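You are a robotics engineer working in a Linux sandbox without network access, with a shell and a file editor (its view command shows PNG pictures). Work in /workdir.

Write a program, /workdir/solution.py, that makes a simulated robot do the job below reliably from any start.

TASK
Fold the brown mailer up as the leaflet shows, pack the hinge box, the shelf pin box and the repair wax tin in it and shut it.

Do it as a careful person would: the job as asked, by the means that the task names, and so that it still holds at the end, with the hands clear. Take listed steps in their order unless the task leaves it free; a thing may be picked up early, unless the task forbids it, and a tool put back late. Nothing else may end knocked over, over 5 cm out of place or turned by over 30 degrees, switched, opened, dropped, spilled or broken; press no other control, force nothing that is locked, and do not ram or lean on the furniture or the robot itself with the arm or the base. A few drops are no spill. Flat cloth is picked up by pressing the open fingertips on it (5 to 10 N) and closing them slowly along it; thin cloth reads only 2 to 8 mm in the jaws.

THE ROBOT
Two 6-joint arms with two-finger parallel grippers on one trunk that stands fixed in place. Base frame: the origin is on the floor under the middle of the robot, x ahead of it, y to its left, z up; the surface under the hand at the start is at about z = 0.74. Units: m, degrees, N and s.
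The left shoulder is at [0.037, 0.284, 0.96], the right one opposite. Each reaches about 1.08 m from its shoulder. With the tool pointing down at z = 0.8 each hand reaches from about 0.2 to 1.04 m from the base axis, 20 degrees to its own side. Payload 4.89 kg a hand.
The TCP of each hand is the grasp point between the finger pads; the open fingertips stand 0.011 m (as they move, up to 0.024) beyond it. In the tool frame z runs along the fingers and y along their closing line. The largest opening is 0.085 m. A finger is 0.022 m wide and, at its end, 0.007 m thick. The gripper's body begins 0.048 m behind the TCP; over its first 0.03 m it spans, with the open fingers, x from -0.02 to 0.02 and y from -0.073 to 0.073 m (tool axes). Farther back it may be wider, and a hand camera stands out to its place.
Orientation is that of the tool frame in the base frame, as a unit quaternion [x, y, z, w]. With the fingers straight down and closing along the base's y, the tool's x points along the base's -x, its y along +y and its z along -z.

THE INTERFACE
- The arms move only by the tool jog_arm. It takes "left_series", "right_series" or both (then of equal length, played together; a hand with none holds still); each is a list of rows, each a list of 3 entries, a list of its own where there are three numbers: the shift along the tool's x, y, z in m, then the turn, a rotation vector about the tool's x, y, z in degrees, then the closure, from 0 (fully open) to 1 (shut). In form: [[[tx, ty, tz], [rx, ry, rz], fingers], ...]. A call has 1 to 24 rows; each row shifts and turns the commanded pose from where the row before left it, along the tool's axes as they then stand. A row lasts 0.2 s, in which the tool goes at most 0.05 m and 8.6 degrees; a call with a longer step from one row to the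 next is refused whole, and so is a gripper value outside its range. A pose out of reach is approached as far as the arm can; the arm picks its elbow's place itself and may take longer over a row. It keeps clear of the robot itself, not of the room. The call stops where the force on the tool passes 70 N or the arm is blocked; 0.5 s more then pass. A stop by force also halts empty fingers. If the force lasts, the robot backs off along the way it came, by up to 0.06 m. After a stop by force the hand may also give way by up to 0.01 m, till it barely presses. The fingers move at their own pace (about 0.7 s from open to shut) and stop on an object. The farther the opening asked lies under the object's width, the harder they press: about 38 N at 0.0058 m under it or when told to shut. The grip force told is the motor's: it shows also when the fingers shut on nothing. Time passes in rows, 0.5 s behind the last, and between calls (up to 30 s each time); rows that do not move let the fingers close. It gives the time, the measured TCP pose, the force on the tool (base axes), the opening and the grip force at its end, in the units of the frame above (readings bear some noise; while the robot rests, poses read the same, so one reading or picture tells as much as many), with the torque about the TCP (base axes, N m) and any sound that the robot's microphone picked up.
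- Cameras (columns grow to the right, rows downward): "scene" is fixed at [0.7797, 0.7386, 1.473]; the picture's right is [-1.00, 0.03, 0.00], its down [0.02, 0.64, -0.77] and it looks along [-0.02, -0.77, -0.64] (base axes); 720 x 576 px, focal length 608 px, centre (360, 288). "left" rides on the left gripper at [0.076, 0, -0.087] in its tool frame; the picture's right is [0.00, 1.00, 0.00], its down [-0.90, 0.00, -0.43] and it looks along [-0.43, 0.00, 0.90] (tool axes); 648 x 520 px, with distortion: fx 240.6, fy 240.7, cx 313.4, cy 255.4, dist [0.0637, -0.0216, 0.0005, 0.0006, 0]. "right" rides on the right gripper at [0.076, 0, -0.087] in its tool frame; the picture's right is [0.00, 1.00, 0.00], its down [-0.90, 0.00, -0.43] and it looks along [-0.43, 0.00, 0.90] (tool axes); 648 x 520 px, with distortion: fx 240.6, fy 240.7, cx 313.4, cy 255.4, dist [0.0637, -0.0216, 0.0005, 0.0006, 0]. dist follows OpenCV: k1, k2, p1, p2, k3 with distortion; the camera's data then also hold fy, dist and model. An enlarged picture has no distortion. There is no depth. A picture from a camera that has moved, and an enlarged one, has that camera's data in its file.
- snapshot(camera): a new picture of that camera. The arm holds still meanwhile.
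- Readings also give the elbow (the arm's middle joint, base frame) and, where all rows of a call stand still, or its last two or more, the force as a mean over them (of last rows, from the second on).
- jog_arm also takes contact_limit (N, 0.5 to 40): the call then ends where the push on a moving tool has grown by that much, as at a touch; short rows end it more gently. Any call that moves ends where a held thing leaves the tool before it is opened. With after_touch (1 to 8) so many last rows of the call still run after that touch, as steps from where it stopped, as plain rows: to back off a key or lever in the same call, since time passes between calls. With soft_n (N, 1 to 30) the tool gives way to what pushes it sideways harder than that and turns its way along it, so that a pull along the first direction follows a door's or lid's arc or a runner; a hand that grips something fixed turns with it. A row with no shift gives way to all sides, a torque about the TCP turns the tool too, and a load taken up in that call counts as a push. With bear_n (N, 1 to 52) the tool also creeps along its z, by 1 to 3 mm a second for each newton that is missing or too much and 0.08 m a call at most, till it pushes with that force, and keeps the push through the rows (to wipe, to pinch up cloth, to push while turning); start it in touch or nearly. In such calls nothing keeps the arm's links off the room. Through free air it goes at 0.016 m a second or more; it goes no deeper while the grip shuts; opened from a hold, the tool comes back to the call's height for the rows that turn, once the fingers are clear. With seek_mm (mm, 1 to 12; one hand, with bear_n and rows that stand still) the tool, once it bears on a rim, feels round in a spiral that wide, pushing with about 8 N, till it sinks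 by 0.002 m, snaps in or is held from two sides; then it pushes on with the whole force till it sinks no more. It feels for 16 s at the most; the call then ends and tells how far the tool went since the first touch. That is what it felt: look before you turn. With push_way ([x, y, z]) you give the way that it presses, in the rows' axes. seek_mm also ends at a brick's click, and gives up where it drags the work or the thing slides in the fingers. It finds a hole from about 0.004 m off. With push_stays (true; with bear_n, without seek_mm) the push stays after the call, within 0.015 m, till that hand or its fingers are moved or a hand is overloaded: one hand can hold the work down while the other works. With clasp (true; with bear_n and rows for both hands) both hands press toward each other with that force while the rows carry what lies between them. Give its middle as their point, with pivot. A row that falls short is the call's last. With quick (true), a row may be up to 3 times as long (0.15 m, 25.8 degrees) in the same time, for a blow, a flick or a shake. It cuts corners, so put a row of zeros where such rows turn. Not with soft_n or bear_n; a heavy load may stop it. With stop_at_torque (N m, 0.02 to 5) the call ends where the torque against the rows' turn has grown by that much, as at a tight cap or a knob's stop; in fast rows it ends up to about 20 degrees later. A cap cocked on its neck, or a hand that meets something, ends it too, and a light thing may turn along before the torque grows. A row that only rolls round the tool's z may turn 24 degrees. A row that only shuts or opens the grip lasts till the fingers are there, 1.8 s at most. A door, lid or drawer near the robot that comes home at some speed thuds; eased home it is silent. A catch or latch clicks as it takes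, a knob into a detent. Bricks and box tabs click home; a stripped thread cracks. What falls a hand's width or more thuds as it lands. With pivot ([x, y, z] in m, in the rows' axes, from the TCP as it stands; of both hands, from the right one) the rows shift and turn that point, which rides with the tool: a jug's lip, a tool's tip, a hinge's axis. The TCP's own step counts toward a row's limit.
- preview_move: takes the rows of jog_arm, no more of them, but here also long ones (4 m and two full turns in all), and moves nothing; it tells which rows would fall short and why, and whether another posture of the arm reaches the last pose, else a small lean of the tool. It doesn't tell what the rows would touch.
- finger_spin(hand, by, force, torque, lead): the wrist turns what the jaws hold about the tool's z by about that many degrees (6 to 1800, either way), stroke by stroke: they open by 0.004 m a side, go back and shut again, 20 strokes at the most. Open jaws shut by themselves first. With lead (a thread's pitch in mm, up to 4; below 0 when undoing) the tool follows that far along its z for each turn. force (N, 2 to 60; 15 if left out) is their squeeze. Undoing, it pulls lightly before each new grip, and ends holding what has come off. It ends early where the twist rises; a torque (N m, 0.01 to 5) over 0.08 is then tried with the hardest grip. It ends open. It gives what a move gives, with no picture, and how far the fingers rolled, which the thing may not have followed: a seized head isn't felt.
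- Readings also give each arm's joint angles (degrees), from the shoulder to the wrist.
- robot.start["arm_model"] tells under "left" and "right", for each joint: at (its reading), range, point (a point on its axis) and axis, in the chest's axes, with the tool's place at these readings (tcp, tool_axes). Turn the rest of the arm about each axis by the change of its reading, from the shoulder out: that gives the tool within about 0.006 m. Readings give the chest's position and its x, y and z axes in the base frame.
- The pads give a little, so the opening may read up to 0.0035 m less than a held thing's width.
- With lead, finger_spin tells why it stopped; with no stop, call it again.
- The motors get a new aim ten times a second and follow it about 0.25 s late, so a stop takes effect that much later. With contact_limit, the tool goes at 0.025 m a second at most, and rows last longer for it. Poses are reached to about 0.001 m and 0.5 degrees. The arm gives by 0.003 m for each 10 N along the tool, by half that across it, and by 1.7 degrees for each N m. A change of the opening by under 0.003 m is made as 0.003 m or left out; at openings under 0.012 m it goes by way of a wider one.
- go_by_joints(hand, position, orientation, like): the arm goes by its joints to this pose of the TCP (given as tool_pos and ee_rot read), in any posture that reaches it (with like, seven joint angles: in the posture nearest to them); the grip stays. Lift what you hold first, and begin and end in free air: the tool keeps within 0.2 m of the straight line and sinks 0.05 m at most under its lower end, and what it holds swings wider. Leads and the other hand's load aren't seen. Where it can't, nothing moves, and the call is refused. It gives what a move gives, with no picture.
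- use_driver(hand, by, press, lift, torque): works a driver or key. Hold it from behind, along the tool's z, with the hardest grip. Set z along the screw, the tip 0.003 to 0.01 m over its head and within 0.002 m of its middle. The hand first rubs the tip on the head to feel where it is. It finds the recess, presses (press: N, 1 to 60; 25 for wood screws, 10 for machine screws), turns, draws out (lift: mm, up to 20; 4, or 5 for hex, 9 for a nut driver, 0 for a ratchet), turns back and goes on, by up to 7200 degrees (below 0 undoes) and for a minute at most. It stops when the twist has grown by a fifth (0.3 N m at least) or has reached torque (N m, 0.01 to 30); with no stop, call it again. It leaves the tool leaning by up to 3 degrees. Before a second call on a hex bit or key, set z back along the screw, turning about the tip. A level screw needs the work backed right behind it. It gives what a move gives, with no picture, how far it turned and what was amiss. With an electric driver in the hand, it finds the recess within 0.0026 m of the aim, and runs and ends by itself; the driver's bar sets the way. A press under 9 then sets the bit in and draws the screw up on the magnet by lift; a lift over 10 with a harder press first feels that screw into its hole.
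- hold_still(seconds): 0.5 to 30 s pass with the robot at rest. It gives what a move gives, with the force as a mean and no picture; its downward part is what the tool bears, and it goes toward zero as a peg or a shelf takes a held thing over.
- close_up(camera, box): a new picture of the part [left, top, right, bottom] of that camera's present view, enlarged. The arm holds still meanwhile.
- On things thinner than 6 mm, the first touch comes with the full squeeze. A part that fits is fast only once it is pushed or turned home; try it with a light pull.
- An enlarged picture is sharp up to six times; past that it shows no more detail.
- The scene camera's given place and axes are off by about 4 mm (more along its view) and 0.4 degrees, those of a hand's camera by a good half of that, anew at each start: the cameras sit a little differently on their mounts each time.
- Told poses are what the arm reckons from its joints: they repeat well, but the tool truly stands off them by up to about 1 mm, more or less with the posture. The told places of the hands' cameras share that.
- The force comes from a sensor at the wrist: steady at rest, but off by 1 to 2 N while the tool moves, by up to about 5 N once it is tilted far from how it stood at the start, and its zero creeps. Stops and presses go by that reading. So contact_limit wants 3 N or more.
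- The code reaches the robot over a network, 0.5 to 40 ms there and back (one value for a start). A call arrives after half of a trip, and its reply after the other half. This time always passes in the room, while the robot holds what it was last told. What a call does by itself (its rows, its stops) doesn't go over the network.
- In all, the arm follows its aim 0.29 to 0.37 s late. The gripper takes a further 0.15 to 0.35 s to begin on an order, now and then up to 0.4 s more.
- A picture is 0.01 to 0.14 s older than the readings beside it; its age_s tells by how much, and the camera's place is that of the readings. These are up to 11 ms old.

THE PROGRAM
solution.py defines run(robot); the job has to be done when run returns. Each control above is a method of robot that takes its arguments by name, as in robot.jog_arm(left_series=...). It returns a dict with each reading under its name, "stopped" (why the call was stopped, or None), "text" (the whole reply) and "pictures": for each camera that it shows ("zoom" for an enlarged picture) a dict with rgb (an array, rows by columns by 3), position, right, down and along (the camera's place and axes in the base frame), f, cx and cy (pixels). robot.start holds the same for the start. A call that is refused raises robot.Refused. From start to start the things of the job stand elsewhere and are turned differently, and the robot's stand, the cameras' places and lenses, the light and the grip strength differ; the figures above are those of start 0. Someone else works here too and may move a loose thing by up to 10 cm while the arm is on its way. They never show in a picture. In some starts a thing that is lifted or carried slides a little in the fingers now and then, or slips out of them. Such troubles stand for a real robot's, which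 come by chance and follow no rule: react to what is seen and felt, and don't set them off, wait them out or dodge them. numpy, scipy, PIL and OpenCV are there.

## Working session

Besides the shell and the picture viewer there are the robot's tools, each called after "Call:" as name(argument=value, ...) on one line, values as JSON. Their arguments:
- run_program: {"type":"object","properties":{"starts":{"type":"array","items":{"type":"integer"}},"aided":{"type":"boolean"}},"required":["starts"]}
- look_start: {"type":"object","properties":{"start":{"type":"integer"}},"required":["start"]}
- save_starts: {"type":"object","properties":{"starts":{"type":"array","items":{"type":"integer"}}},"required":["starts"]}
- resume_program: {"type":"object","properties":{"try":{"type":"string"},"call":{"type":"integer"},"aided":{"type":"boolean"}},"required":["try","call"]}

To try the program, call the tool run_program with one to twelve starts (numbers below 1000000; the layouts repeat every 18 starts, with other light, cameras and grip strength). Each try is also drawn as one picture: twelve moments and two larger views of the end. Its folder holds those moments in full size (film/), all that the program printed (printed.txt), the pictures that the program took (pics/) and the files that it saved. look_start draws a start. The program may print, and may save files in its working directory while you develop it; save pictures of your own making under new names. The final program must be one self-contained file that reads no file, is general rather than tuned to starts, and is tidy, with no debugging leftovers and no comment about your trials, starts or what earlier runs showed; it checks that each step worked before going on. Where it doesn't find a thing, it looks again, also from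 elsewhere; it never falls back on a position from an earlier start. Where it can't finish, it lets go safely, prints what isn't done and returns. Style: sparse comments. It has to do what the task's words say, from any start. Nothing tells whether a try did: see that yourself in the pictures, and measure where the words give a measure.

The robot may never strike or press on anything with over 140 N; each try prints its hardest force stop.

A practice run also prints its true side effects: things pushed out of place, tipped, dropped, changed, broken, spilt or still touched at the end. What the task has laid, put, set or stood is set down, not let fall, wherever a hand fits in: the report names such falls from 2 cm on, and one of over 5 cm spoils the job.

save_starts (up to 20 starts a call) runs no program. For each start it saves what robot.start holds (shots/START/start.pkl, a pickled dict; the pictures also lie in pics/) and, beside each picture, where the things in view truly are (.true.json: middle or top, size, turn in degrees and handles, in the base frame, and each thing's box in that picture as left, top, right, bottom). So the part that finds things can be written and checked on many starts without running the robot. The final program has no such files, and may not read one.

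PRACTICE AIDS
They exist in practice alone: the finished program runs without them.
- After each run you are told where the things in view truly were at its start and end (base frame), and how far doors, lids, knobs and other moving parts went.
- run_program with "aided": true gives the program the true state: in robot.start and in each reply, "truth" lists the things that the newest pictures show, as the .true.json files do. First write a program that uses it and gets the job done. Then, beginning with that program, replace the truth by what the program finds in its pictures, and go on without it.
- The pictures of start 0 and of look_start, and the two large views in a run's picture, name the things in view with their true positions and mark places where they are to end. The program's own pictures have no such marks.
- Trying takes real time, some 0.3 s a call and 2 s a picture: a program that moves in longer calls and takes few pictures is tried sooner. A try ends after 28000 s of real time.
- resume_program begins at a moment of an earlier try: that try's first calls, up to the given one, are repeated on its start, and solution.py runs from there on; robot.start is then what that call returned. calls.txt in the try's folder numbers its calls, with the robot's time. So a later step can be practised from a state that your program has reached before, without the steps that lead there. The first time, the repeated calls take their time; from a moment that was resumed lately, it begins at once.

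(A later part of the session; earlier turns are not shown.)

```bash
cd /workdir/dev; cat c_view.py
```

```text
class View:
    """A picture from a hand's camera. Its mount, shared by that camera's views, corrects the told place."""

    def __init__(self, picture, mount):
        self.picture, self.mount = picture, mount
        self.position = 1000 * np.asarray(picture["position"]) - TABLE * Z
        self.focal = np.array([picture["f"], picture["fy"]])
        self.centre = np.array([picture["cx"], picture["cy"]]) - 0.5
        self.rgb = rgb = picture["rgb"].astype(np.float32)
        pixels, free = self.project(np.mgrid[640:1000:10, -450:550:10, 0:1].reshape(3, -1).T)
        colours = self.at(rgb, pixels[free])
        white = np.median(colours[colours[:, 2] > 0.9 * np.percentile(colours[:, 2], 85)], axis=0)
        self.rgb = self.colour = cv2.GaussianBlur(rgb / white, (0, 0), 0.7)
        if white.min() > 235:  # overexposed: stretched highlights keep the card apart from the table
            self.rgb = cv2.GaussianBlur((rgb + 5 * np.maximum(rgb - 240, 0)) / white, (0, 0), 0.7)
        red, _, blue = np.moveaxis(self.rgb, -1, 0)
        self.brown = np.clip(((red - blue) / (red + blue + 0.02) - 0.04) / 0.14, 0, 1)

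    @property
    def axes(self):
        told = np.array([self.picture[k] for k in ("right", "down", "along")])
        return Rotation.from_rotvec(np.radians(self.mount[3:])).as_matrix() @ told

    def project(self, points):
        """Pixels, and which of them lie in the picture and clear of the hand's own fingers."""
        p = (points - self.position) @ self.axes.T + self.mount[:3]
        depth = np.maximum(p[..., 2], 1)
        x, y = p[..., 0] / depth, p[..., 1] / depth
        k1, k2, p1, p2, _ = self.picture["dist"]
        r2 = np.minimum(x * x + y * y, 3)
        k = 1 + r2 * (k1 + r2 * k2)
        pixels = np.stack([x * k + 2 * p1 * x * y + p2 * (r2 + 2 * x * x),
                           y * k + 2 * p2 * x * y + p1 * (r2 + 2 * y * y)], -1) * self.focal + self.centre
        free = ((r2 < 2.5) & (y < np.maximum(0.09, 0.62 * np.abs(x)))
                & np.all((pixels > 4) & (pixels < np.array(self.rgb.shape[1::-1]) - 5), -1))
        return pixels, free

    def at_height(self, pixels, height):
        bent = (pixels - self.centre) / self.focal
        flat = cv2.undistortPoints(bent[:, None], np.eye(3), np.array(self.picture["dist"]))
        rays, eye = np.c_[flat[:, 0], np.ones(len(flat))] @ self.axes, self.position - self.mount[:3] @ self.axes
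        return eye + rays * (height - eye[2]) / np.minimum(rays[:, 2:], -0.01)

    @staticmethod
    def at(image, pixels):
        flat = pixels.reshape(-1, 2).astype(np.float32)
        padded = np.pad(flat, ((0, 1000 - len(flat) % 1000), (0, 0))).reshape(-1, 1000, 2)
        values = cv2.remap(image, padded, None, cv2.INTER_LINEAR)
        return values.reshape(-1, *image.shape[2:])[:len(flat)].reshape(pixels.shape[:-1] + image.shape[2:])

    def rim_pixels(self, box, points, tangents):
        pixels, free = self.project(box.point(points))
        along = self.project(box.point(points + tangents))[0] - pixels
        along /= np.linalg.norm(along, axis=1, keepdims=True) + 1e-9
        return pixels, along[:, ::-1] * (1, -1), free

    def edges(self, pixels, normals, offsets):
        """How sharply the colour changes across each rim point, at these offsets from it."""
        spots = pixels[:, None] + offsets[:, None] * normals[:, None]
        step, side = 0.8 * normals[:, None], 1.5 * normals[:, None, ::-1] * (1, -1)
        return contrast(*(sum(self.at(self.rgb, spots + s * step + k * side) for k in (-1, 0, 1)) / 3 for s in (-1, 1)))

    def outlines(self, name):
        """Convex outlines of the patches that have this thing's colour, the largest first."""
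        red, green, blue = np.moveaxis(np.log(self.colour + 0.02), -1, 0)
        hue = {HINGES: np.minimum(blue - red, 2 * (blue - green)) / 0.65,
               TIN: np.minimum(red - green, 2 * (red + blue) - 4 * green) / 0.72,
               PINS: np.minimum(green - blue, 1.8 - 2 * (red - green)) / 0.85}[name]
        core = cv2.morphologyEx((hue > 1).astype(np.uint8), cv2.MORPH_OPEN, np.ones((3, 3)))
        sheen = (hue > 0.56) & (self.colour.max(-1) > 0.8)
        labels = cv2.connectedComponents(core | sheen)[1]
        core = np.isin(labels, labels[core > 0]).astype(np.uint8)
        fringe = cv2.dilate(core, np.ones((9, 9))) & (hue > 0.42) & (self.colour[..., 2] > 0.25)
        mask = cv2.morphologyEx(core | fringe, cv2.MORPH_CLOSE, np.ones((17, 17)))
        hulls = [cv2.convexHull(c) for c in cv2.findContours(mask, cv2.RETR_EXTERNAL, cv2.CHAIN_APPROX_SIMPLE)[0]]
        return [h[:, 0].astype(float) for h in sorted(hulls, key=cv2.contourArea, reverse=True)[:6]]

    def find(self, name, floor=0):
        """Each place where the thing may lie. Its footprint is what the outline covers at both foot and top."""
        length, width, height = ITEMS[name]
        postures = [(length, width, height), (length, height, width)] + [(width, height, length)] * (name != TIN)
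        for outline, size in itertools.product(self.outlines(name), postures):
            foot, top = (self.at_height(outline, floor + z)[:, :2].astype(np.float32) for z in (0, size[2]))
            area, shared = cv2.intersectConvexConvex(cv2.convexHull(foot), cv2.convexHull(top))
            if area > 200:
                (x, y), (a, b), yaw = cv2.minAreaRect(shared)
                misfit = np.hypot(max(a, b) - size[0], min(a, b) - size[1]) + 3 * (size != postures[0])
                yield Item(x, y, yaw + 90 * (b > a), size, misfit, np.linalg.norm(self.position - (x, y, 0)))


def contrast(a, b):
    return np.linalg.norm(a - b, axis=-1) / (0.4 + (a + b).mean(-1) / 2)


class Item(Frame):
    def __init__(self, x, y, yaw, size, misfit=0, distance=0):
        super().__init__(x, y, (yaw + 90) % 180 - 90)
        self.size, self.misfit, self.distance = np.array(size), misfit, distance
        self.round = size[0] == size[1]

    def gap(self, points):
        """How far the nearest of these points lies outside the footprint."""
        return np.max(np.abs(self.local(points)[:, :2]) - self.size[:2] / 2, axis=1).min()

    def extent(self, frame):
        """Half of its span along u and v."""
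        return self.size[:2] / 2 if self.round else np.abs(frame.R.T @ self.R)[:2, :2] @ self.size[:2] / 2


class Mailer:
    """The mailer's place and crease angles, fitted to the edges in the pictures."""

    def __init__(self):
        self.box = Frame(760, 30, 0)
        self.angles = {name: 0.0 for name in PANELS if name != "base"}
        self.loose = set()

    def rim(self, view):
        return visible_rim(self.angles, self.box.local(view.position))

    def search(self, views, reach, turn, step):
        """Tries places around the present one: coarsely for brown inside the outline, finely for edges along it."""
        shifts = np.mgrid[-reach:reach + 1:step, -reach:reach + 1:step, 0:1].reshape(3, -1).T[:, None]
        rims = [[part[::2] for part in place_rim(self.rim(view), folded(self.angles))] for view in views]
        best = -np.inf, None
        for yaw in np.arange(-turn, turn + 0.1, step / 3):
            box, score = Frame(self.box.x, self.box.y, self.box.yaw + yaw), 0
            for view, (points, outward, _) in zip(views, rims):
                (inside, a), (outside, b) = (view.project(box.point(points + s * step * outward) + shifts)
                                             for s in (-0.7, 0.7))
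                if step > 4:
                    gain = view.at(view.brown, inside) - view.at(view.brown, outside)
                else:
                    gain = np.minimum(contrast(view.at(view.rgb, inside), view.at(view.rgb, outside)), 0.25)
                score = score + np.sum(gain * (a & b), axis=1)
            if score.max() > best[0]:
                best = score.max(), Frame(*(box.origin + shifts[score.argmax(), 0])[:2], box.yaw)
        self.box = best[1]

    def support(self, views):
        """How clearly the pictures have an edge at each rim point, and weights that count no edge twice."""
        found, weights, placed = [], [], folded(self.angles)
        for view in views:
            points, _, tangents = place_rim(self.rim(view), placed)
            pixels, normals, free = view.rim_pixels(self.box, points, tangents)
            strength = view.edges(pixels[free], normals[free], np.array([-1, 0, 1])).max(1, initial=0)
            found.append(np.clip((strength - 0.03) / 0.09, 0, 1))
            weights.append(1 / np.exp(-cdist(pixels[free], pixels[free], "sqeuclidean") / 18).sum(1))
        return np.concatenate(found), np.concatenate(weights)

    def fits(self, views, least=60):
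        support = self.support(views)[0]
        return len(support) >= least and support.sum() >= 0.7 * len(support)

    def scan(self, views, name, angles):
        expected, scores = self.angles[name], {}
        for angle in angles:
            self.angles[name] = angle
            support, weights = self.support(views)
            scores[angle] = (support - 0.5) @ weights - min(abs(angle - expected), 30) / 15
        self.angles[name] = max(scores, key=scores.get)

    def refine(self, views, names=(), mounts=(), windows=(4, 2.5, 1.5)):
        """Least squares on the nearest edges, for the place, these angles and these camera mounts."""
        def apply(values):
            self.box = Frame(*values[:3])
            self.angles.update(zip(names, values[3:]))
            for mount, part in zip(mounts, values[3 + len(names):].reshape(-1, 6)):
                mount[:] = part

        def misfit(values):
            apply(values)
            placed = folded(self.angles)
            errors = np.concatenate([
                np.sum((view.project(self.box.point(place_rim(rim, placed)[0][keep]))[0] - goal) * normals, 1)
                for view, rim, keep, goal, normals in matches])
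            return np.r_[errors / (1 + errors ** 2) ** 0.4, (values - prior) / spread]
        values = np.r_[self.box.x, self.box.y, self.box.yaw, [self.angles[n] for n in names], np.ravel(mounts)]
        prior = np.r_[values[:3 + len(names)], np.zeros(6 * len(mounts))]
        spread = np.r_[20, 20, 10, [4] * len(names), [1.5, 1.5, 1.5, 0.15, 0.15, 0.15] * len(mounts)]
        for window in windows:
            matches, offsets = [], np.linspace(-window, window, 21)
            for view in views:
                rim = self.rim(view)
                points, _, tangents = place_rim(rim, folded(self.angles))
                pixels, normals, free = view.rim_pixels(self.box, points, tangents)
                strength = view.edges(pixels, normals, offsets)
                peak = strength.argmax(1)
                keep = free & (strength.max(1) > 0.07) & (peak > 0) & (peak < 20)
                matches.append((view, rim, keep, (pixels + offsets[peak, None] * normals)[keep], normals[keep]))
            values = least_squares(misfit, values, x_scale=spread, max_nfev=4).x
            apply(values)

    def track(self, views, moved):
        """Follows the mailer from its last state, searching ever wider. moved holds the angles to expect."""
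        box, angles = self.box, {**self.angles, **moved}
        self.loose |= set(moved)
        names = [name for name in PANELS if name in self.loose]
        for levels in ([], [(42, 14, 6)], [(192, 180, 24), (24, 10, 6)]):
            self.box, self.angles = box, dict(angles)
            for level in levels + [(12, 4, 3)]:
                self.search(views, *level)
            self.refine(views, windows=(3, 2))
            for name in names:
                self.scan(views, name, self.angles[name] + np.arange(-12, 13, 3))
            self.refine(views, names)
            for name in (name for name in names if name in moved):
                self.scan(views, name, np.r_[self.angles[name], -51:112:3])
            self.refine(views, names)
            if self.fits(views):
                return True
        self.box, self.angles = box, angles
        return False


class Eyes(Mailer):
    VIEWPOINTS = (((-40, 230, 190), tool(90, 30, -X - Y)), ((-20, 190, 250), tool(90, 20, -Y)),
                  ((-130, 170, 250), tool(180, 20, -X)), ((-40, 170, 230), tool(90, 15, Y)))

    def __init__(self, arms):
        super().__init__()
        self.arms, self.mounts = arms, {side: np.zeros(6) for side in NAME}
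        self.items, self.packed, self.doubts, self.edge, self.filling = {}, {}, [], None, False

    def view(self, side):
        return View(self.arms.call("snapshot", camera=NAME[side])["pictures"][NAME[side]], self.mounts[side])

    def overlook(self, viewpoint=0):
        spot = Frame(np.clip(self.box.x, 600, 740), np.clip(self.box.y, -100, 160), 0)
        self.arms.move({s: [spot.pose(s, *self.VIEWPOINTS[viewpoint])] * 3 for s in NAME})
        self.arms.resync(NAME)

    def views_from(self, viewpoint):
        self.overlook(viewpoint)
        return [self.view(side) for side in NAME]

    def survey(self):
        """Finds the blank and the table's edge, and sets the cameras right by the blank's outline."""
        for first in (1, 2, 0):
            views = self.views_from(first)
            self.search(views, 192, 180, 24)
            self.search(views, 24, 10, 6)
            self.search(views, 12, 4, 3)
            self.refine(views)
            for later in (1, 2, 3):
                views += self.views_from((first + later) % 4)
            self.refine(views, mounts=list(self.mounts.values()), windows=(5, 3, 2))
            if self.fits(views) and all(self.fits([view], 0) for view in views):
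                self.edge = self.find_edge(views)
                self.find_items(views)
                return
            for mount in self.mounts.values():
                mount[:] = 0
        raise Trouble("could not find the blank")

    @staticmethod
    def find_edge(views):
        """The table's front edge: the nearest line across where the top's colour ends."""
        xs = np.arange(480, 720, 0.5)
        grid = np.stack(np.broadcast_arrays(xs[:, None], np.arange(-400, 501, 10), 0), -1)
        steps = []
        for view in views:
            (before, a), (behind, b) = (view.project(grid + s * X) for s in (-1.5, 1.5))
            before, behind = view.at(view.rgb, before), view.at(view.rgb, behind)
            steps.append(((behind - before)[..., 2] * (behind[..., 2] > 0.5))[:, np.all(a & b, axis=0)])
        return xs[np.percentile(np.hstack(steps), 60, axis=1).argmax()]

    def find_items(self, views):
        """Updates and names the things that these views show whole."""
        seen = {}
        for name in ITEMS:
            found = [item for view in views for item in view.find(name)
                     if item.misfit < 9 and self.edge < item.x < self.edge + 450 and abs(item.y) < 700]
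            if found:
                seen[name] = min(found, key=lambda item: item.misfit + item.distance / 60)
        self.items.update(seen)
        return set(seen)

    def look(self, moved, as_hoped=lambda: True):
        """Adds views from elsewhere while the mailer isn't found, and once if it isn't as hoped."""
        views = []
        for viewpoint in (0, 2, 1):
            views += self.views_from(viewpoint)
            if self.track(views, moved) and (viewpoint or as_hoped()):
                self.find_items(views)
                if viewpoint:
                    self.overlook()
                if self.filling:
                    self.look_inside()
                return
        raise Trouble("lost sight of the mailer")

    def look_inside(self):
        """Notes what lies in the box, from straight above it."""
        side = LEFT if self.box.y > 0 else RIGHT
        self.overlook()
        self.arms.move({side: [self.box.pose(side, (-15, 90, 160), tool(90, 12, -Y), 30)] * 3})
        view, self.packed = self.view(side), {}
        for name in ITEMS:
            found = [item for item in view.find(name, 3) if np.all(np.abs(self.box.local(item.origin)[:2]) < (50, 82))]
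            if found:
                self.packed[name] = min(found, key=lambda item: item.misfit)
        self.overlook()

    def in_hand(self, side, name, grip):
        """How far the thing, taken this high over its foot, lies off the fingertips. None if it hangs askew."""
        view, at = self.view(side), self.arms.measured(side)
        for item in sorted(view.find(name, at.tip[2] - grip), key=lambda item: item.misfit)[:1]:
            offset = (item.origin - at.tip) @ unit(at.R[:, 0] * (1, 1, 0))
            if item.misfit < 13 and abs(offset) < 13:
                return offset
        self.doubts.append(name)
        return 0 if self.doubts.count(name) > 3 else None  # unclear at every new grip: touch has to tell
```

```bash
cd /workdir/dev; cat a_core.py b_model.py
```

```text
"""Folds a roll-end mailer from its flat blank, packs three things in it and shuts it.

Lengths are in mm with z from the table top, angles in degrees. In the mailer's
axes u runs toward the lid, v to the left and w up. Moves are written for the left
hand and mirrored for the right one.
"""
import itertools
import re

import cv2
import numpy as np
from scipy.optimize import least_squares
from scipy.spatial.distance import cdist
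from scipy.spatial.transform import Rotation

LEFT, RIGHT = 1, -1
NAME = {LEFT: "left", RIGHT: "right"}
TABLE = 740.0
X, Y, Z = np.eye(3)


class Trouble(Exception):
    pass


def unit(v):
    v = np.asarray(v, float)
    return v / np.linalg.norm(v)


def rot(axis, deg):
    return Rotation.from_rotvec(unit(axis) * np.radians(deg)).as_matrix()


def sin(deg):
    return np.sin(np.radians(deg))


def cos(deg):
    return np.cos(np.radians(deg))


def tool(azimuth, tilt, camera):
    """Tool axes: the wrist leans by tilt toward azimuth, the camera stands toward camera."""
    z = -np.array([sin(tilt) * cos(azimuth), sin(tilt) * sin(azimuth), cos(tilt)])
    x = unit(camera - z * (z @ camera))
    return np.column_stack([x, np.cross(z, x), z])


def reach_of_tips(gap):
    """How far the fingertips stand beyond the TCP at this opening."""
    return 11 + (np.sqrt(57.15 ** 2 - (gap / 2 - 4.9) ** 2) - 43.0) * 13 / 13.9


def stretch(side, point):
    """How far this point of the table is from under the shoulder."""
    return np.hypot(point[0] - 37, point[1] - side * 284)


class Pose:
    """Middle of the fingertips, tool axes and opening."""

    def __init__(self, tip, R, gap=0.0):
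        self.tip, self.R, self.gap = np.asarray(tip, float), R, float(gap)

    @property
    def tcp(self):
        return self.tip - reach_of_tips(self.gap) * self.R[:, 2]

    def shifted(self, by):
        return Pose(self.tip + by, self.R, self.gap)

    def withdrawn(self, by):
        return self.shifted(-by * self.R[:, 2])

    def opened(self, gap):
        return Pose(self.tip, self.R, gap)

    def turn_to(self, other):
        return Rotation.from_matrix(self.R.T @ other.R).as_rotvec()

    def toward(self, other, part):
        R = self.R @ Rotation.from_rotvec(self.turn_to(other) * part).as_matrix()
        return Pose(self.tip + (other.tip - self.tip) * part, R, self.gap + (other.gap - self.gap) * part)


class Frame:
    """Axes of a thing on the table."""

    def __init__(self, x, y, yaw):
        self.x, self.y, self.yaw = x, y, yaw
        self.origin, self.R = np.array([x, y, 0.0]), rot(Z, yaw)

    def point(self, p):
        return self.origin + np.asarray(p, float) @ self.R.T

    def local(self, p):
        return (p - self.origin) @ self.R

    def pose(self, side, tip, R, gap=0.0):
        flip = np.diag([1, side, 1])
        return Pose(self.point(flip @ tip), self.R @ flip @ R @ flip, gap)

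    def against(self, side, point, normal, R):
        """The shut fingertips touching a face at this point."""
        depth = 11 * abs(normal @ R[:, 0]) + 6.5 * abs(normal @ R[:, 1])
        return self.pose(side, point + depth * normal, R)

    def hinged(self, u, w, angle):
        """These axes, swung toward the front about a crease along v."""
        swing, pivot, new = rot(Y, -angle), np.array([u, 0, w]), Frame(self.x, self.y, self.yaw)
        new.origin, new.R = self.point(pivot - swing @ pivot), self.R @ swing
        return new


class Arms:
    def __init__(self, robot):
        self.robot, self.last, self.at, self.clicks = robot, robot.start, {}, 0
        for side in NAME:
            self.at[side] = self.measured(side, min(self.width(side), 85))

    def call(self, control, **arguments):
        try:
            reply = getattr(self.robot, control)(**arguments)
        except self.robot.Refused as refusal:
            raise Trouble(f"the robot refused: {refusal}") from refusal
        self.clicks += sum(line.count("click") for line in reply["text"].splitlines() if "heard" in line)
        return reply

    def width(self, side):
        return 1000 * self.last[NAME[side] + "_width"]

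    def force(self, side):
        return np.array(self.last[NAME[side] + "_contact_force"])

    def measured(self, side, gap=None):
        gap = self.at[side].gap if gap is None else gap
        R = Rotation.from_quat(self.last[NAME[side] + "_ee_rot"]).as_matrix()
        tcp = 1000 * np.array(self.last[NAME[side] + "_tool_pos"]) - TABLE * Z
        return Pose(tcp + reach_of_tips(gap) * R[:, 2], R, gap)

    def resync(self, sides):
        for side in sides:
            self.at[side] = self.measured(side)

    def rows(self, plan, step, turn):
        """Cuts {side: poses} into steps that the robot accepts."""
        now = {side: self.at[side] for side in plan}
        path = []
        for i in range(max(map(len, plan.values()))):
            goal = {side: way[min(i, len(way) - 1)] for side, way in plan.items()}
            n = 1
            for side in plan:
                a, b = now[side], goal[side]
                length, angle = np.linalg.norm(b.tip - a.tip), np.linalg.norm(a.turn_to(b))
                n = max(n, length / step, np.degrees(angle) / turn,
                        (length + 24 * angle + abs(b.gap - a.gap) / 3) / 49)
            n = int(np.ceil(n - 1e-6))
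            path += [{side: now[side].toward(goal[side], (k + 1) / n) for side in plan} for k in range(n)]
            now = goal
        return path

    def move(self, plan, step=45, turn=8, carrying=False, **options):
        """Runs {side: pose or poses}. True if it ended early, at a touch or as the load was lost."""
        path = self.rows({side: way if isinstance(way, list) else [way] for side, way in plan.items()}, step, turn)
        while path:
            batch, path = path[:24], path[24:]
            series = {}
            for side in plan:
                rows = series[NAME[side] + "_series"] = []
                for a, knot in zip([self.at] + batch, batch):
                    a, b = a[side], knot[side]
                    rows.append([(a.R.T @ (b.tcp - a.tcp) / 1000).tolist(), np.degrees(a.turn_to(b)).tolist(),
                                 float(np.clip(1 - b.gap / 85, 0, 1))])
            self.last = self.call("jog_arm", **series, **options)
            text, stopped = self.last["text"], self.last["stopped"]
            if not stopped and "out of reach" not in text:
                self.at.update(batch[-1])
                continue
            found = re.search(r"row (\d+)", stopped or text)
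            row = int(np.clip(int(found.group(1)), 1, len(batch))) if found else len(batch)
            self.at.update(batch[row - 1])
            self.resync(plan)
            if not stopped:
                raise Trouble("a pose was out of reach")
            if "as was asked" in stopped or (carrying and "left the tool" in stopped):
                return True
            if "left the tool" not in stopped:
                raise Trouble(stopped)
            rest = batch[min(row, len(batch) - 1):] + path
            path = self.rows({side: [knot[side] for knot in rest] for side in plan}, 45, 8)
        return False

    def bear(self, side, newtons):
        """Presses straight down and keeps pressing while the other hand works."""
        at = self.at[side]
        self.move({side: [at] * 6}, bear_n=newtons, push_stays=True, push_way=(at.R.T @ -Z).tolist())
        self.at[side] = self.measured(side).shifted(-self.force(side)[2] / 2.2 * Z)

    def wait(self, seconds):
        self.last = self.call("hold_still", seconds=seconds)


HINGES, TIN, PINS = "hinge box", "repair wax tin", "shelf pin box"
ITEMS = {HINGES: (85, 42, 19), TIN: (49, 49, 17), PINS: (60, 38, 17)}
SLOTS = {HINGES: ((4, 49), 24), TIN: ((22, -48), -22), PINS: ((-11, -4), 0)}


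def blank_panels():
    """name: (parent, outline on the flat blank). Each outline's last edge is its crease."""
    def across(half):
        return [(u, -v) for u, v in half] + half[::-1]
    ear = [(56, 90), (56, 135), (59, 138.5), (103.5, 138.5), (117, 116), (119, 90)]
    sides = {
        "outer": ("base", [(-55.5, 93), (-55.5, 160), (55.5, 160), (55.5, 93)]),
        "top": ("{} outer", [(-52, 160), (-52, 167), (52, 167), (52, 160)]),
        "inner": ("{} top", [(-52, 167), (-48.5, 231), (48.5, 231), (52, 167)]),
        "front ear": ("front", [(-u, v) for u, v in ear]),
        "back ear": ("back", ear),
        "wing": ("lid", [(123, 82), (130, 104), (145, 122), (166, 139), (198, 139), (219, 82)])}
    panels = {
        "base": (None, across([(-54, 93), (54, 93)])),
        "front": ("base", across([(-54, 90), (-121, 90)])),
        "back": ("base", across([(54, 90), (121, 90)])),
        "lid": ("back", across([(121, 82), (226, 82)])),
        "tuck": ("lid", across([(226, 77), (268, 77), (281, 71), (285.5, 58)]))}
    for side, (name, (parent, outline)) in itertools.product(NAME, sides.items()):
        panels[f"{NAME[side]} {name}"] = parent.format(NAME[side]), [(u, side * v) for u, v in outline]
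    return panels


class Panel:
    def __init__(self, name, parent, outline):
        self.name, self.parent = name, parent
        self.corners = np.array([(u, v, 1.5) for u, v in outline])
        self.sides = np.roll(self.corners, -1, 0) - self.corners
        self.outward = np.array([unit(np.cross(side, Z)) for side in self.sides])
        self.outward *= np.sign(self.outward[0] @ (self.corners[0] - self.corners.mean(0)))
        self.hinge, self.axis = self.corners[0], np.cross(Z, self.outward[-1])

    def sample(self, panels):
        """Points along the rim, each with its outward direction and the crease it lies on, if any."""
        creases = [p for p in panels if p.parent and self.name in (p.name, p.parent)]
        rim, self.crease = [], []
        for corner, side, outward in zip(self.corners, self.sides, self.outward):
            count = int(np.linalg.norm(side) / 9)
            for k in range(count):
                point = corner + side * (k + 0.5) / count
                rim.append((point, outward))
                self.crease.append(next((p.name for p in creases if abs((point - p.hinge) @ p.outward[-1]) < 0.1), ""))
        self.points, self.normals = np.transpose(rim, (1, 0, 2))

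    def covers(self, points):
        return np.all(points @ self.outward.T < np.sum(self.corners * self.outward, 1) + 1, axis=-1)


PANELS = {name: Panel(name, *rest) for name, rest in blank_panels().items()}
for _panel in PANELS.values():
    _panel.sample(PANELS.values())


def folded(angles):
    """Where each panel stands in the mailer's axes, as rotation and shift from the flat blank."""
    placed = {"base": (np.eye(3), np.zeros(3))}
    if angles["lid"] > 60:  # the tuck flap then slides on the front wall
        angles = {**angles, "tuck": 90 + 0.75 * (90 - angles["lid"])}
    for name, panel in PANELS.items():
        if panel.parent:
            (R, t), Q = placed[panel.parent], rot(panel.axis, angles[name])
            placed[name] = R @ Q, R @ (panel.hinge - Q @ panel.hinge) + t
    return placed


def visible_rim(angles, camera):
    """The rim points that a camera at this place sees, as {panel: (points, outward)} on the flat blank."""
    placed, rim = folded(angles), {}
    for name, panel in PANELS.items():
        R, t = placed[name]
        sight = (camera - t) @ R - panel.points
        cut = np.array([not crease for crease in panel.crease])
        bent = np.array([bool(crease) and angles[crease] > 45 for crease in panel.crease]) & (sight[:, 2] < 0)
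        face = np.sign(sight[:, 2]) * np.where(np.sum(sight * panel.normals, 1) > 0, -1.5, 1.5)
        points = panel.points + np.where(cut[:, None], face[:, None] * Z, panel.normals - Z)
        rim[name] = points[cut | bent], panel.normals[cut | bent]
    points, outward, _ = place_rim(rim, placed)
    seen = np.ones(len(points), bool)
    for name, (R, t) in placed.items():
        ends, eye = (points - t) @ R, (camera - t) @ R
        behind = (ends[:, 2] - 1.5) * np.sign(eye[2] - 1.5) < -2
        part = (1.5 - eye[2]) / np.where(behind, ends[:, 2] - eye[2], 1)
        seen &= ~(behind & PANELS[name].covers(eye + part[:, None] * (ends - eye)))
        beyond = ends + 3 * outward @ R
        seen &= ~((np.abs(beyond[:, 2] - 1.5) < 2.5) & PANELS[name].covers(beyond))
    parts = np.split(seen, np.cumsum([len(points) for points, _ in rim.values()])[:-1])
    return {name: (points[keep], normals[keep]) for (name, (points, normals)), keep in zip(rim.items(), parts)}


def place_rim(rim, placed):
    """Points, outward directions and tangents in the mailer's axes."""
    parts = [(points @ placed[name][0].T + placed[name][1], normals @ placed[name][0].T,
              normals[:, [1, 0, 2]] * (-1, 1, 0) @ placed[name][0].T) for name, (points, normals) in rim.items()]
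    return [np.concatenate(part) for part in zip(*parts)]
```

```bash
cd /workdir/dev; sed -n 1,300p d_job.py
```

```text
def both(panel, angle=90):
    return {f"{name} {panel}": angle for name in NAME.values()}


def wall_touch(box, side, end, angle, r, v, R, clear=0):
    """Fingertips on the outside of the back (end 1) or front (end -1) wall."""
    along, normal = np.array([end * cos(angle), 0, sin(angle)]), np.array([end * sin(angle), 0, -cos(angle)])
    return box.against(side, (end * 54, v, 1.5) + r * along + (1.5 + clear) * normal, normal, R)


def ear_touch(box, side, end, angle):
    along, normal = np.array([-end * sin(angle), cos(angle), 0]), np.array([end * cos(angle), sin(angle), 0])
    R = tool(90 + end * np.interp(angle, [40, 140], [0, 15]), 52, -X)
    return box.against(side, (end * 54, 90, 19) + 33 * along + 1.5 * normal, normal, R)


def side_touch(box, side, angle, u, r, R):
    along, normal = np.array([0, cos(angle), sin(angle)]), np.array([0, sin(angle), -cos(angle)])
    return box.against(side, (u, 93, 1.5) + r * along + 1.5 * normal, normal, R)


def roll_pose(box, side, angle, shut=False):
    """One finger rolls the inner wall over while the other comes down outside the outer wall."""
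    hinge, r = ((93, 68.5), 52) if angle <= 90 else ((86, 68.5), 45)
    tilt = np.interp(angle, [0, 25, 45, 70, 90, 110, 135, 180], [55, 55, 48, 35, 27, 20, 13, 0])
    depth = 1.5 + max(0, 7 * cos(tilt + angle)) * (angle < 90)
    inner = hinge + r * np.array([-sin(angle), cos(angle)]) + depth * np.array([cos(angle), sin(angle)])
    outer = np.interp(angle, [90, 115, 160], [106, 97, 96])
    gap = 0 if shut else 75 if angle < 90 else (outer - inner[0]) / cos(tilt)
    return box.pose(side, (-8, *(inner + gap / 2 * np.array([cos(tilt), -sin(tilt)]))), tool(90, tilt, -X), gap)


def straddle(box, side, inner, outer, w, tilt=0):
    return box.pose(side, (-8, (inner + outer) / 2, w), tool(90, tilt, -X), outer - inner)


def lid_frame(box, angle):
    return box.hinged(54, 68.5, angle)


def tuck_frame(box, lid, tuck):
    return lid_frame(box, lid).hinged(54, 173.5, tuck)


class Job:
    def __init__(self, robot):
        self.arms = Arms(robot)
        self.eyes = Eyes(self.arms)

    @property
    def box(self):
        return self.eyes.box

    @property
    def near(self):
        return LEFT if self.box.y > 0 else RIGHT

    def angle(self, *names):
        return min(self.eyes.angles[name] for name in names)

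    def retreat(self):
        """Lets go and lifts both hands clear, last the one that holds the mailer down."""
        arms = self.arms
        for side in sorted(NAME, key=lambda side: arms.force(side)[2]):
            at, width = arms.measured(side), arms.width(side)
            at = at.opened(min(85, width + 14) if width > 1.5 else 0)
            away = at.withdrawn(50).shifted(15 * Z)
            try:
                arms.move({side: [at, at, at, away, away.shifted(max(0, 200 - away.tip[2]) * Z)]}, step=25)
            except Trouble as trouble:
                print(f"Lifting the {NAME[side]} hand: {trouble}.")

    def insist(self, what, act, done, moved=None, overhang=None, tries=3):
        """Acts and looks until the step is seen to be done. moved holds the angles that it should leave."""
        for attempt in range(tries):
            if done():
                return
            if overhang:
                self.bring_to_edge(overhang)
            try:
                act(attempt)
            except Trouble as trouble:
                print(f"Trying to {what}: {trouble}.")
                self.retreat()
            self.eyes.look(moved or {}, done if moved else lambda: True)
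        if not done():
            raise Trouble(f"could not {what}")

    def bring_to_edge(self, overhang):
        """Squares the blank to the table's edge, its front overhanging so that a finger gets under."""
        def placed():
            box = self.box
            return abs(box.x - self.eyes.edge - overhang) < 4 and abs(box.yaw) < 2.1 and -80 < box.y < 150
        self.insist("bring the blank to the edge", lambda _: self.drag(self.plan_drag(overhang)), placed, tries=6)

    def plan_drag(self, overhang):
        """The path that keeps the blank, and the spots where fingers come down, clearest of the loose things."""
        box, placed = self.box, folded(self.eyes.angles)
        outline = place_rim({name: (p.points[::2], p.normals[::2]) for name, p in PANELS.items()}, placed)[0]
        outline = outline[outline[:, 2] < 25]
        spots = [(u, s * v, 0) for s in NAME for u, v in ((260, 120), (112, 155))]

        def crowding(frame, points):
            return sum(max(25 - item.gap(frame.point(points)), 0) ** 2 for item in self.eyes.items.values())
        options, goals, paces = [], {*range(-70, 141, 10), np.clip(box.y, -70, 140)}, (1, 0.5, 2)
        for y, late, turn in itertools.product(goals, paces, paces):
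            way = [Frame(box.x + (self.eyes.edge + overhang - box.x) * k, box.y + (y - box.y) * k ** late,
                         box.yaw * (1 - k ** turn)) for k in np.linspace(0, 1, 13)]
            cost = sum(crowding(frame, outline) for frame in way[1::2]) + crowding(way[-1], np.r_[outline, spots])
            cost += 2 * abs(y - box.y) + 3 * max(abs(y - 20) - 50, 0) + 20 * (late != 1) + 20 * (turn != 1)
            options.append((cost, way))
        return min(options, key=lambda option: option[0])[1]

    def drag(self, way):
        """Two fingertips slide the blank along the way, as far as the spots that they press stay on the table."""
        arms = self.arms
        spots = [(25, 190), (15, 140)] + ([(-85, 110), (15, 60)] if self.angle("front") < 10 else [])

        def on_table(frame, spot):
            return frame.point(spot)[0] > self.eyes.edge + 12

        def best_spot(side):
            return min(((u, side * v, 0) for u, v in spots),
                       key=lambda spot: (not on_table(way[0], spot), max(stretch(side, way[0].point(spot)), 900)))
        grip = {s: best_spot(s) for s in NAME}
        tilt = {s: np.interp(stretch(s, way[0].point(grip[s])), [880, 1000], [18, 42]) for s in NAME}
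        way = way[:2] + list(itertools.takewhile(lambda frame: all(on_table(frame, grip[s]) for s in NAME), way[2:]))

        def press(frame, side, w):
            return Frame(*frame.point(grip[side])[:2], 0).against(side, w * Z, Z, tool(120, tilt[side], -X))
        arms.move({s: [press(way[0], s, w) for w in (120, 14, 6)] for s in NAME})
        arms.move({s: press(way[0], s, -2) for s in NAME}, step=3)
        plan = {s: [press(frame, s, -2) for frame in way] for s in NAME}
        for poses in plan.values():
            lag = poses[-1].tip - poses[-4:][0].tip
            poses.append(poses[-1].shifted(lag * min(1, 4 / max(np.linalg.norm(lag), 1e-6))))
        arms.move(plan, step=12)
        self.eyes.box = way[-1]
        arms.move({s: [arms.at[s].shifted(w * Z) for w in (8, 100)] for s in NAME})

    def crease(self, side, touch, angle):
        """Bends a wall far past upright, making up for the arm's give, so that it springs back to upright."""
        arms, goal = self.arms, touch(angle)
        arms.move({side: [touch(a) for a in (142, 147, 152, angle) for _ in range(6)]}, step=3)
        arms.move({side: [goal.shifted(goal.tip - arms.measured(side).tip)] * 5}, step=2)
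        arms.wait(8)
        self.eyes.note("creased")

    def back_wall(self, attempt):
        """Tips the blank over the edge to get under the lid, then creases the wall well past upright."""
        arms, box, pusher = self.arms, self.box, self.near
        holder, flat, steep, push = -pusher, tool(165, 66, -Z), tool(150, 45, -Z), tool(40, 30, -Y)
        scoop = tool(93, 50, Z) @ rot(Z, -20)

        def hold(u, w, R):
            return box.against(holder, (u, 20, w), Z, R)

        def wall(angle, r=55, v=20, R=push, clear=0):
            return wall_touch(box, pusher, 1, angle, r, v, R, clear)
        standing = self.angle("back")
        if standing < 45:
            arms.move({holder: [box.pose(holder, (-100, 30, 90), steep), hold(-100, 12, steep)],
                       pusher: [box.pose(pusher, p, scoop) for p in ((255, 125, 70), (255, 105, 14))]})
            arms.move({holder: hold(-100, -14 - 3 * attempt, steep)}, step=5)
            arms.move({pusher: box.pose(pusher, (250, 62, 14), scoop)}, step=20)
            arms.move({holder: [hold(-100, 20, steep), hold(-12, 22, flat), hold(-12, 10, flat)]}, step=25)
            arms.bear(holder, 30)
            arc = [(54 + 199 * cos(a), np.interp(a, [65, 100], [62, 45]), 199 * sin(a)) for a in range(10, 121, 5)]
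            arms.move({pusher: [box.pose(pusher, point, scoop) for point in arc]})
            self.eyes.note("lid over")
            arms.move({pusher: [wall(125, 170, 30), wall(125)]}, step=15)
        else:
            arms.move({holder: [box.pose(holder, (-140, 40, 60), steep), hold(-12, 22, flat), hold(-12, 10, flat)],
                       pusher: [box.pose(pusher, (100, 200, 120), tool(90, 50, Z)),
                                wall(standing - 15, v=100, R=tool(60, 55, Z), clear=10),
                                wall(standing - 10, v=60, R=tool(60, 55, Z), clear=5)]})
            arms.bear(holder, 30)
            arms.move({pusher: [wall(100, v=60, R=tool(60, 55, Z)), wall(125)]}, step=15)
        self.crease(pusher, wall, 160 + 3 * attempt)
        arms.move({pusher: wall(125)}, step=5)
        arms.move({pusher: [wall(100, v=60, R=tool(60, 55, Z)), wall(75, v=100, R=tool(60, 55, Z)),
                            box.pose(pusher, (100, 200, 120), tool(90, 50, Z))]}, step=15)
        arms.move({holder: [arms.measured(holder).shifted(15 * Z), box.pose(holder, (-60, 40, 45), flat),
                            box.pose(holder, (-140, 40, 60), steep),
                            box.pose(holder, (-120, 120, 130), tool(130, 35, -X))]})

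    def front_wall(self, attempt):
        arms, box, pusher = self.arms, self.box, -self.near
        holder, hold, push = -pusher, tool(92, 55, -X), tool(150, 45, -Z)

        def wall(angle, clear=0):
            return wall_touch(box, pusher, -1, angle, 55, -35, push, clear)
        begin = max(self.angle("front") - 10, 0)
        outside = wall(begin, 18).shifted(-34 * X)
        arms.move({holder: [box.pose(holder, (10, 210, 120), hold), box.pose(holder, (27, 110, 50), hold),
                            box.against(holder, (27, 74, 12), Z, hold), box.against(holder, (27, 70, 8), Z, hold)],
                   pusher: [box.pose(pusher, (-142, 30, 100), push), outside]})
        arms.bear(holder, 30)
        self.eyes.note("front held")
        arms.move({pusher: [wall(begin, 18)] + [wall(a) for a in np.linspace(begin, 135, 16)]}, step=12)
        self.crease(pusher, wall, 163 + 3 * attempt)
        away = box.pose(pusher, (-110, 60, 120), tool(170, 30, -X))
        arms.move({pusher: [wall(a) for a in range(140, 60, -10)] + [away]}, step=20)
        arms.move({holder: [arms.measured(holder).shifted(10 * Z), box.pose(holder, (20, 190, 110), hold)]})

    def hold_floor(self, side):
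        box, R = self.box, tool(180, 8, -X)
        self.arms.move({side: [box.pose(side, (-25, 45, 130), R), box.pose(side, (-3, 30, 60), R),
                               box.against(side, (3, 30, 22), Z, R), box.against(side, (3, 30, 12), Z, R)]})
        self.arms.bear(side, 25)

    def hold_rim(self, side):
        box, R = self.box, tool(90, 18, Y)
        self.arms.move({side: [box.pose(side, (-10, 170, 140), tool(90, 25, Y - X)), box.pose(side, (-10, 99, 95), R),
                               box.pose(side, (-10, 97, 80), R)]}, step=30)
        self.arms.bear(side, 20)

    def unhold(self, side):
        self.arms.move({side: [self.arms.measured(side).shifted(w * Z) for w in (12, 100)]})

    def ears(self, side, attempt):
        arms, box, R = self.arms, self.box, tool(90, 52, -X)
        self.hold_floor(-side)
        for end, name in ((-1, "front"), (1, "back")):
            standing = self.angle(f"{NAME[side]} {name} ear")
            if standing > 72:
                continue
            arms.move({side: [box.pose(side, (end * 112, v, w), R) for v, w in ((185, 70), (150, 25), (118, 19))]
                       + [ear_touch(box, side, end, -10)]})
            arms.move({side: [ear_touch(box, side, end, a) for a in np.linspace(0, 160 + 4 * attempt, 17)]})
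            arms.wait(3)
            self.eyes.note("ear")
            arms.move({side: [ear_touch(box, side, end, a) for a in range(150, 69, -20)]
                       + [box.pose(side, (0, 185, 70), R)]})
        self.unhold(-side)

    def right_walls(self, attempt):
        """Folding the ears leans the walls outward, so they are pushed upright again."""
        arms, box, side = self.arms, self.box, -self.near
        self.hold_floor(-side)
        for end, name, R, via in ((1, "back", tool(55, 55, Z), (110, 150, 45)),
                                  (-1, "front", tool(140, 50, -Z), (-100, 130, 50))):
            if self.angle(name) < 90:
                way = [box.pose(side, (20 + 40 * end, 200, 90), tool(90 - 20 * end, 48, -X)), box.pose(side, via, R),
                       wall_touch(box, side, end, min(80, self.angle(name)), 45, 68, R, 12)]
                arms.move({side: way})
                arms.move({side: [wall_touch(box, side, end, 93 + 4 * attempt, 45, 68, R)] * 2}, step=5)
                arms.move({side: way[::-1]})
        self.unhold(-side)

    def outer_walls(self, attempt):
        """Lifts each side wall by its overhanging corner, so that it stays half up."""
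        arms, box, R, high = self.arms, self.box, tool(146, 47, -Z), tool(110, 40, -X)
        for side in (s for s in NAME if self.angle(f"{NAME[s]} outer") <= 27):
            self.hold_floor(-side)
            arms.move({side: [box.pose(side, (-20, 200, 100), high)]
                       + [box.pose(side, p, R) for p in ((-78, 140, 70), (-78, 140, -30), (-46, 140, -32))]})
            arms.move({side: [side_touch(box, side, a, -46, 52, R) for a in np.linspace(0, 85, 14)]}, step=8)
            self.eyes.note("outer wall")
            arms.move({side: [side_touch(box, side, a, -46, 52, R) for a in (60, 40)]
                       + [box.pose(side, (-75, 150, 40), R), box.pose(side, (-60, 230, 110), high)]}, step=25)
            self.unhold(-side)
            self.eyes.overlook()

    def roll_sides(self, attempt):
        """Both hands raise the outer walls, roll the inner ones over the ears and pinch the tabs home."""
        arms, box, R = self.arms, self.box, tool(90, 55, -X)

        def raising(s):
            if self.angle(f"{NAME[s]} inner") < 25:
                return ([box.pose(s, (-8, 260, 130), R), box.pose(s, (-8, 250, 45), R)]
                        + [side_touch(box, s, a, -8, 115, R) for a in (22, *range(28, 91, 6))]
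                        + [roll_pose(box, s, a, shut=True) for a in (5, 15, 25)])
            way = [side_touch(box, s, a, -8, 45, R) for a in np.linspace(self.angle(f"{NAME[s]} outer") - 15, 90, 15)]
            way = [pose.opened(75).shifted(-37.5 * s * pose.R[:, 1]) for pose in way]
            return [way[0].withdrawn(110), way[0].withdrawn(50)] + way
        arms.move({s: raising(s) for s in NAME})
        arms.move({s: roll_pose(box, s, 25) for s in NAME}, step=4)
        arms.move({s: [roll_pose(box, s, a) for a in range(30, 151, 5)] for s in NAME})
        self.eyes.note("rolled")
        arms.move({s: [straddle(box, s, 58, 96, 22, 3), straddle(box, s, 62, 96, 12, -5)] for s in NAME}, step=5)
        arms.move({s: [straddle(box, s, inner, 95, 12, tilt) for inner, tilt in ((68, -5), (74, -2), (80, 1), (86, 3))
                       for _ in range(4)] for s in NAME}, step=5)
        arms.move({s: [straddle(box, s, 89.5, 89.5, 12, 2)] * 3 for s in NAME})
        self.eyes.note("pinched")
        arms.move({s: [straddle(box, s, 74, 105, 13)] * 3 + [straddle(box, s, 74, 105, 100)] for s in NAME})

    def press_tabs(self):
        """Presses the side walls' tops level, and again until their four tabs have clicked home."""
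        arms, box = self.arms, self.box
        for u, w in ((0, 58), (22, 56), (-12, 55)):
            above = {s: box.pose(s, (u, 86, 84), tool(90, 2, -X)) for s in NAME}
            arms.move({s: [above[s].shifted(25 * Z)] + [above[s]] * 2 for s in NAME})
            arms.move({s: [above[s].shifted((w - 84) * Z)] * 3 for s in NAME}, step=3)
            self.eyes.note("tabs")
            arms.move({s: above[s].shifted(25 * Z) for s in NAME})
            if arms.clicks >= 4:
                return
```

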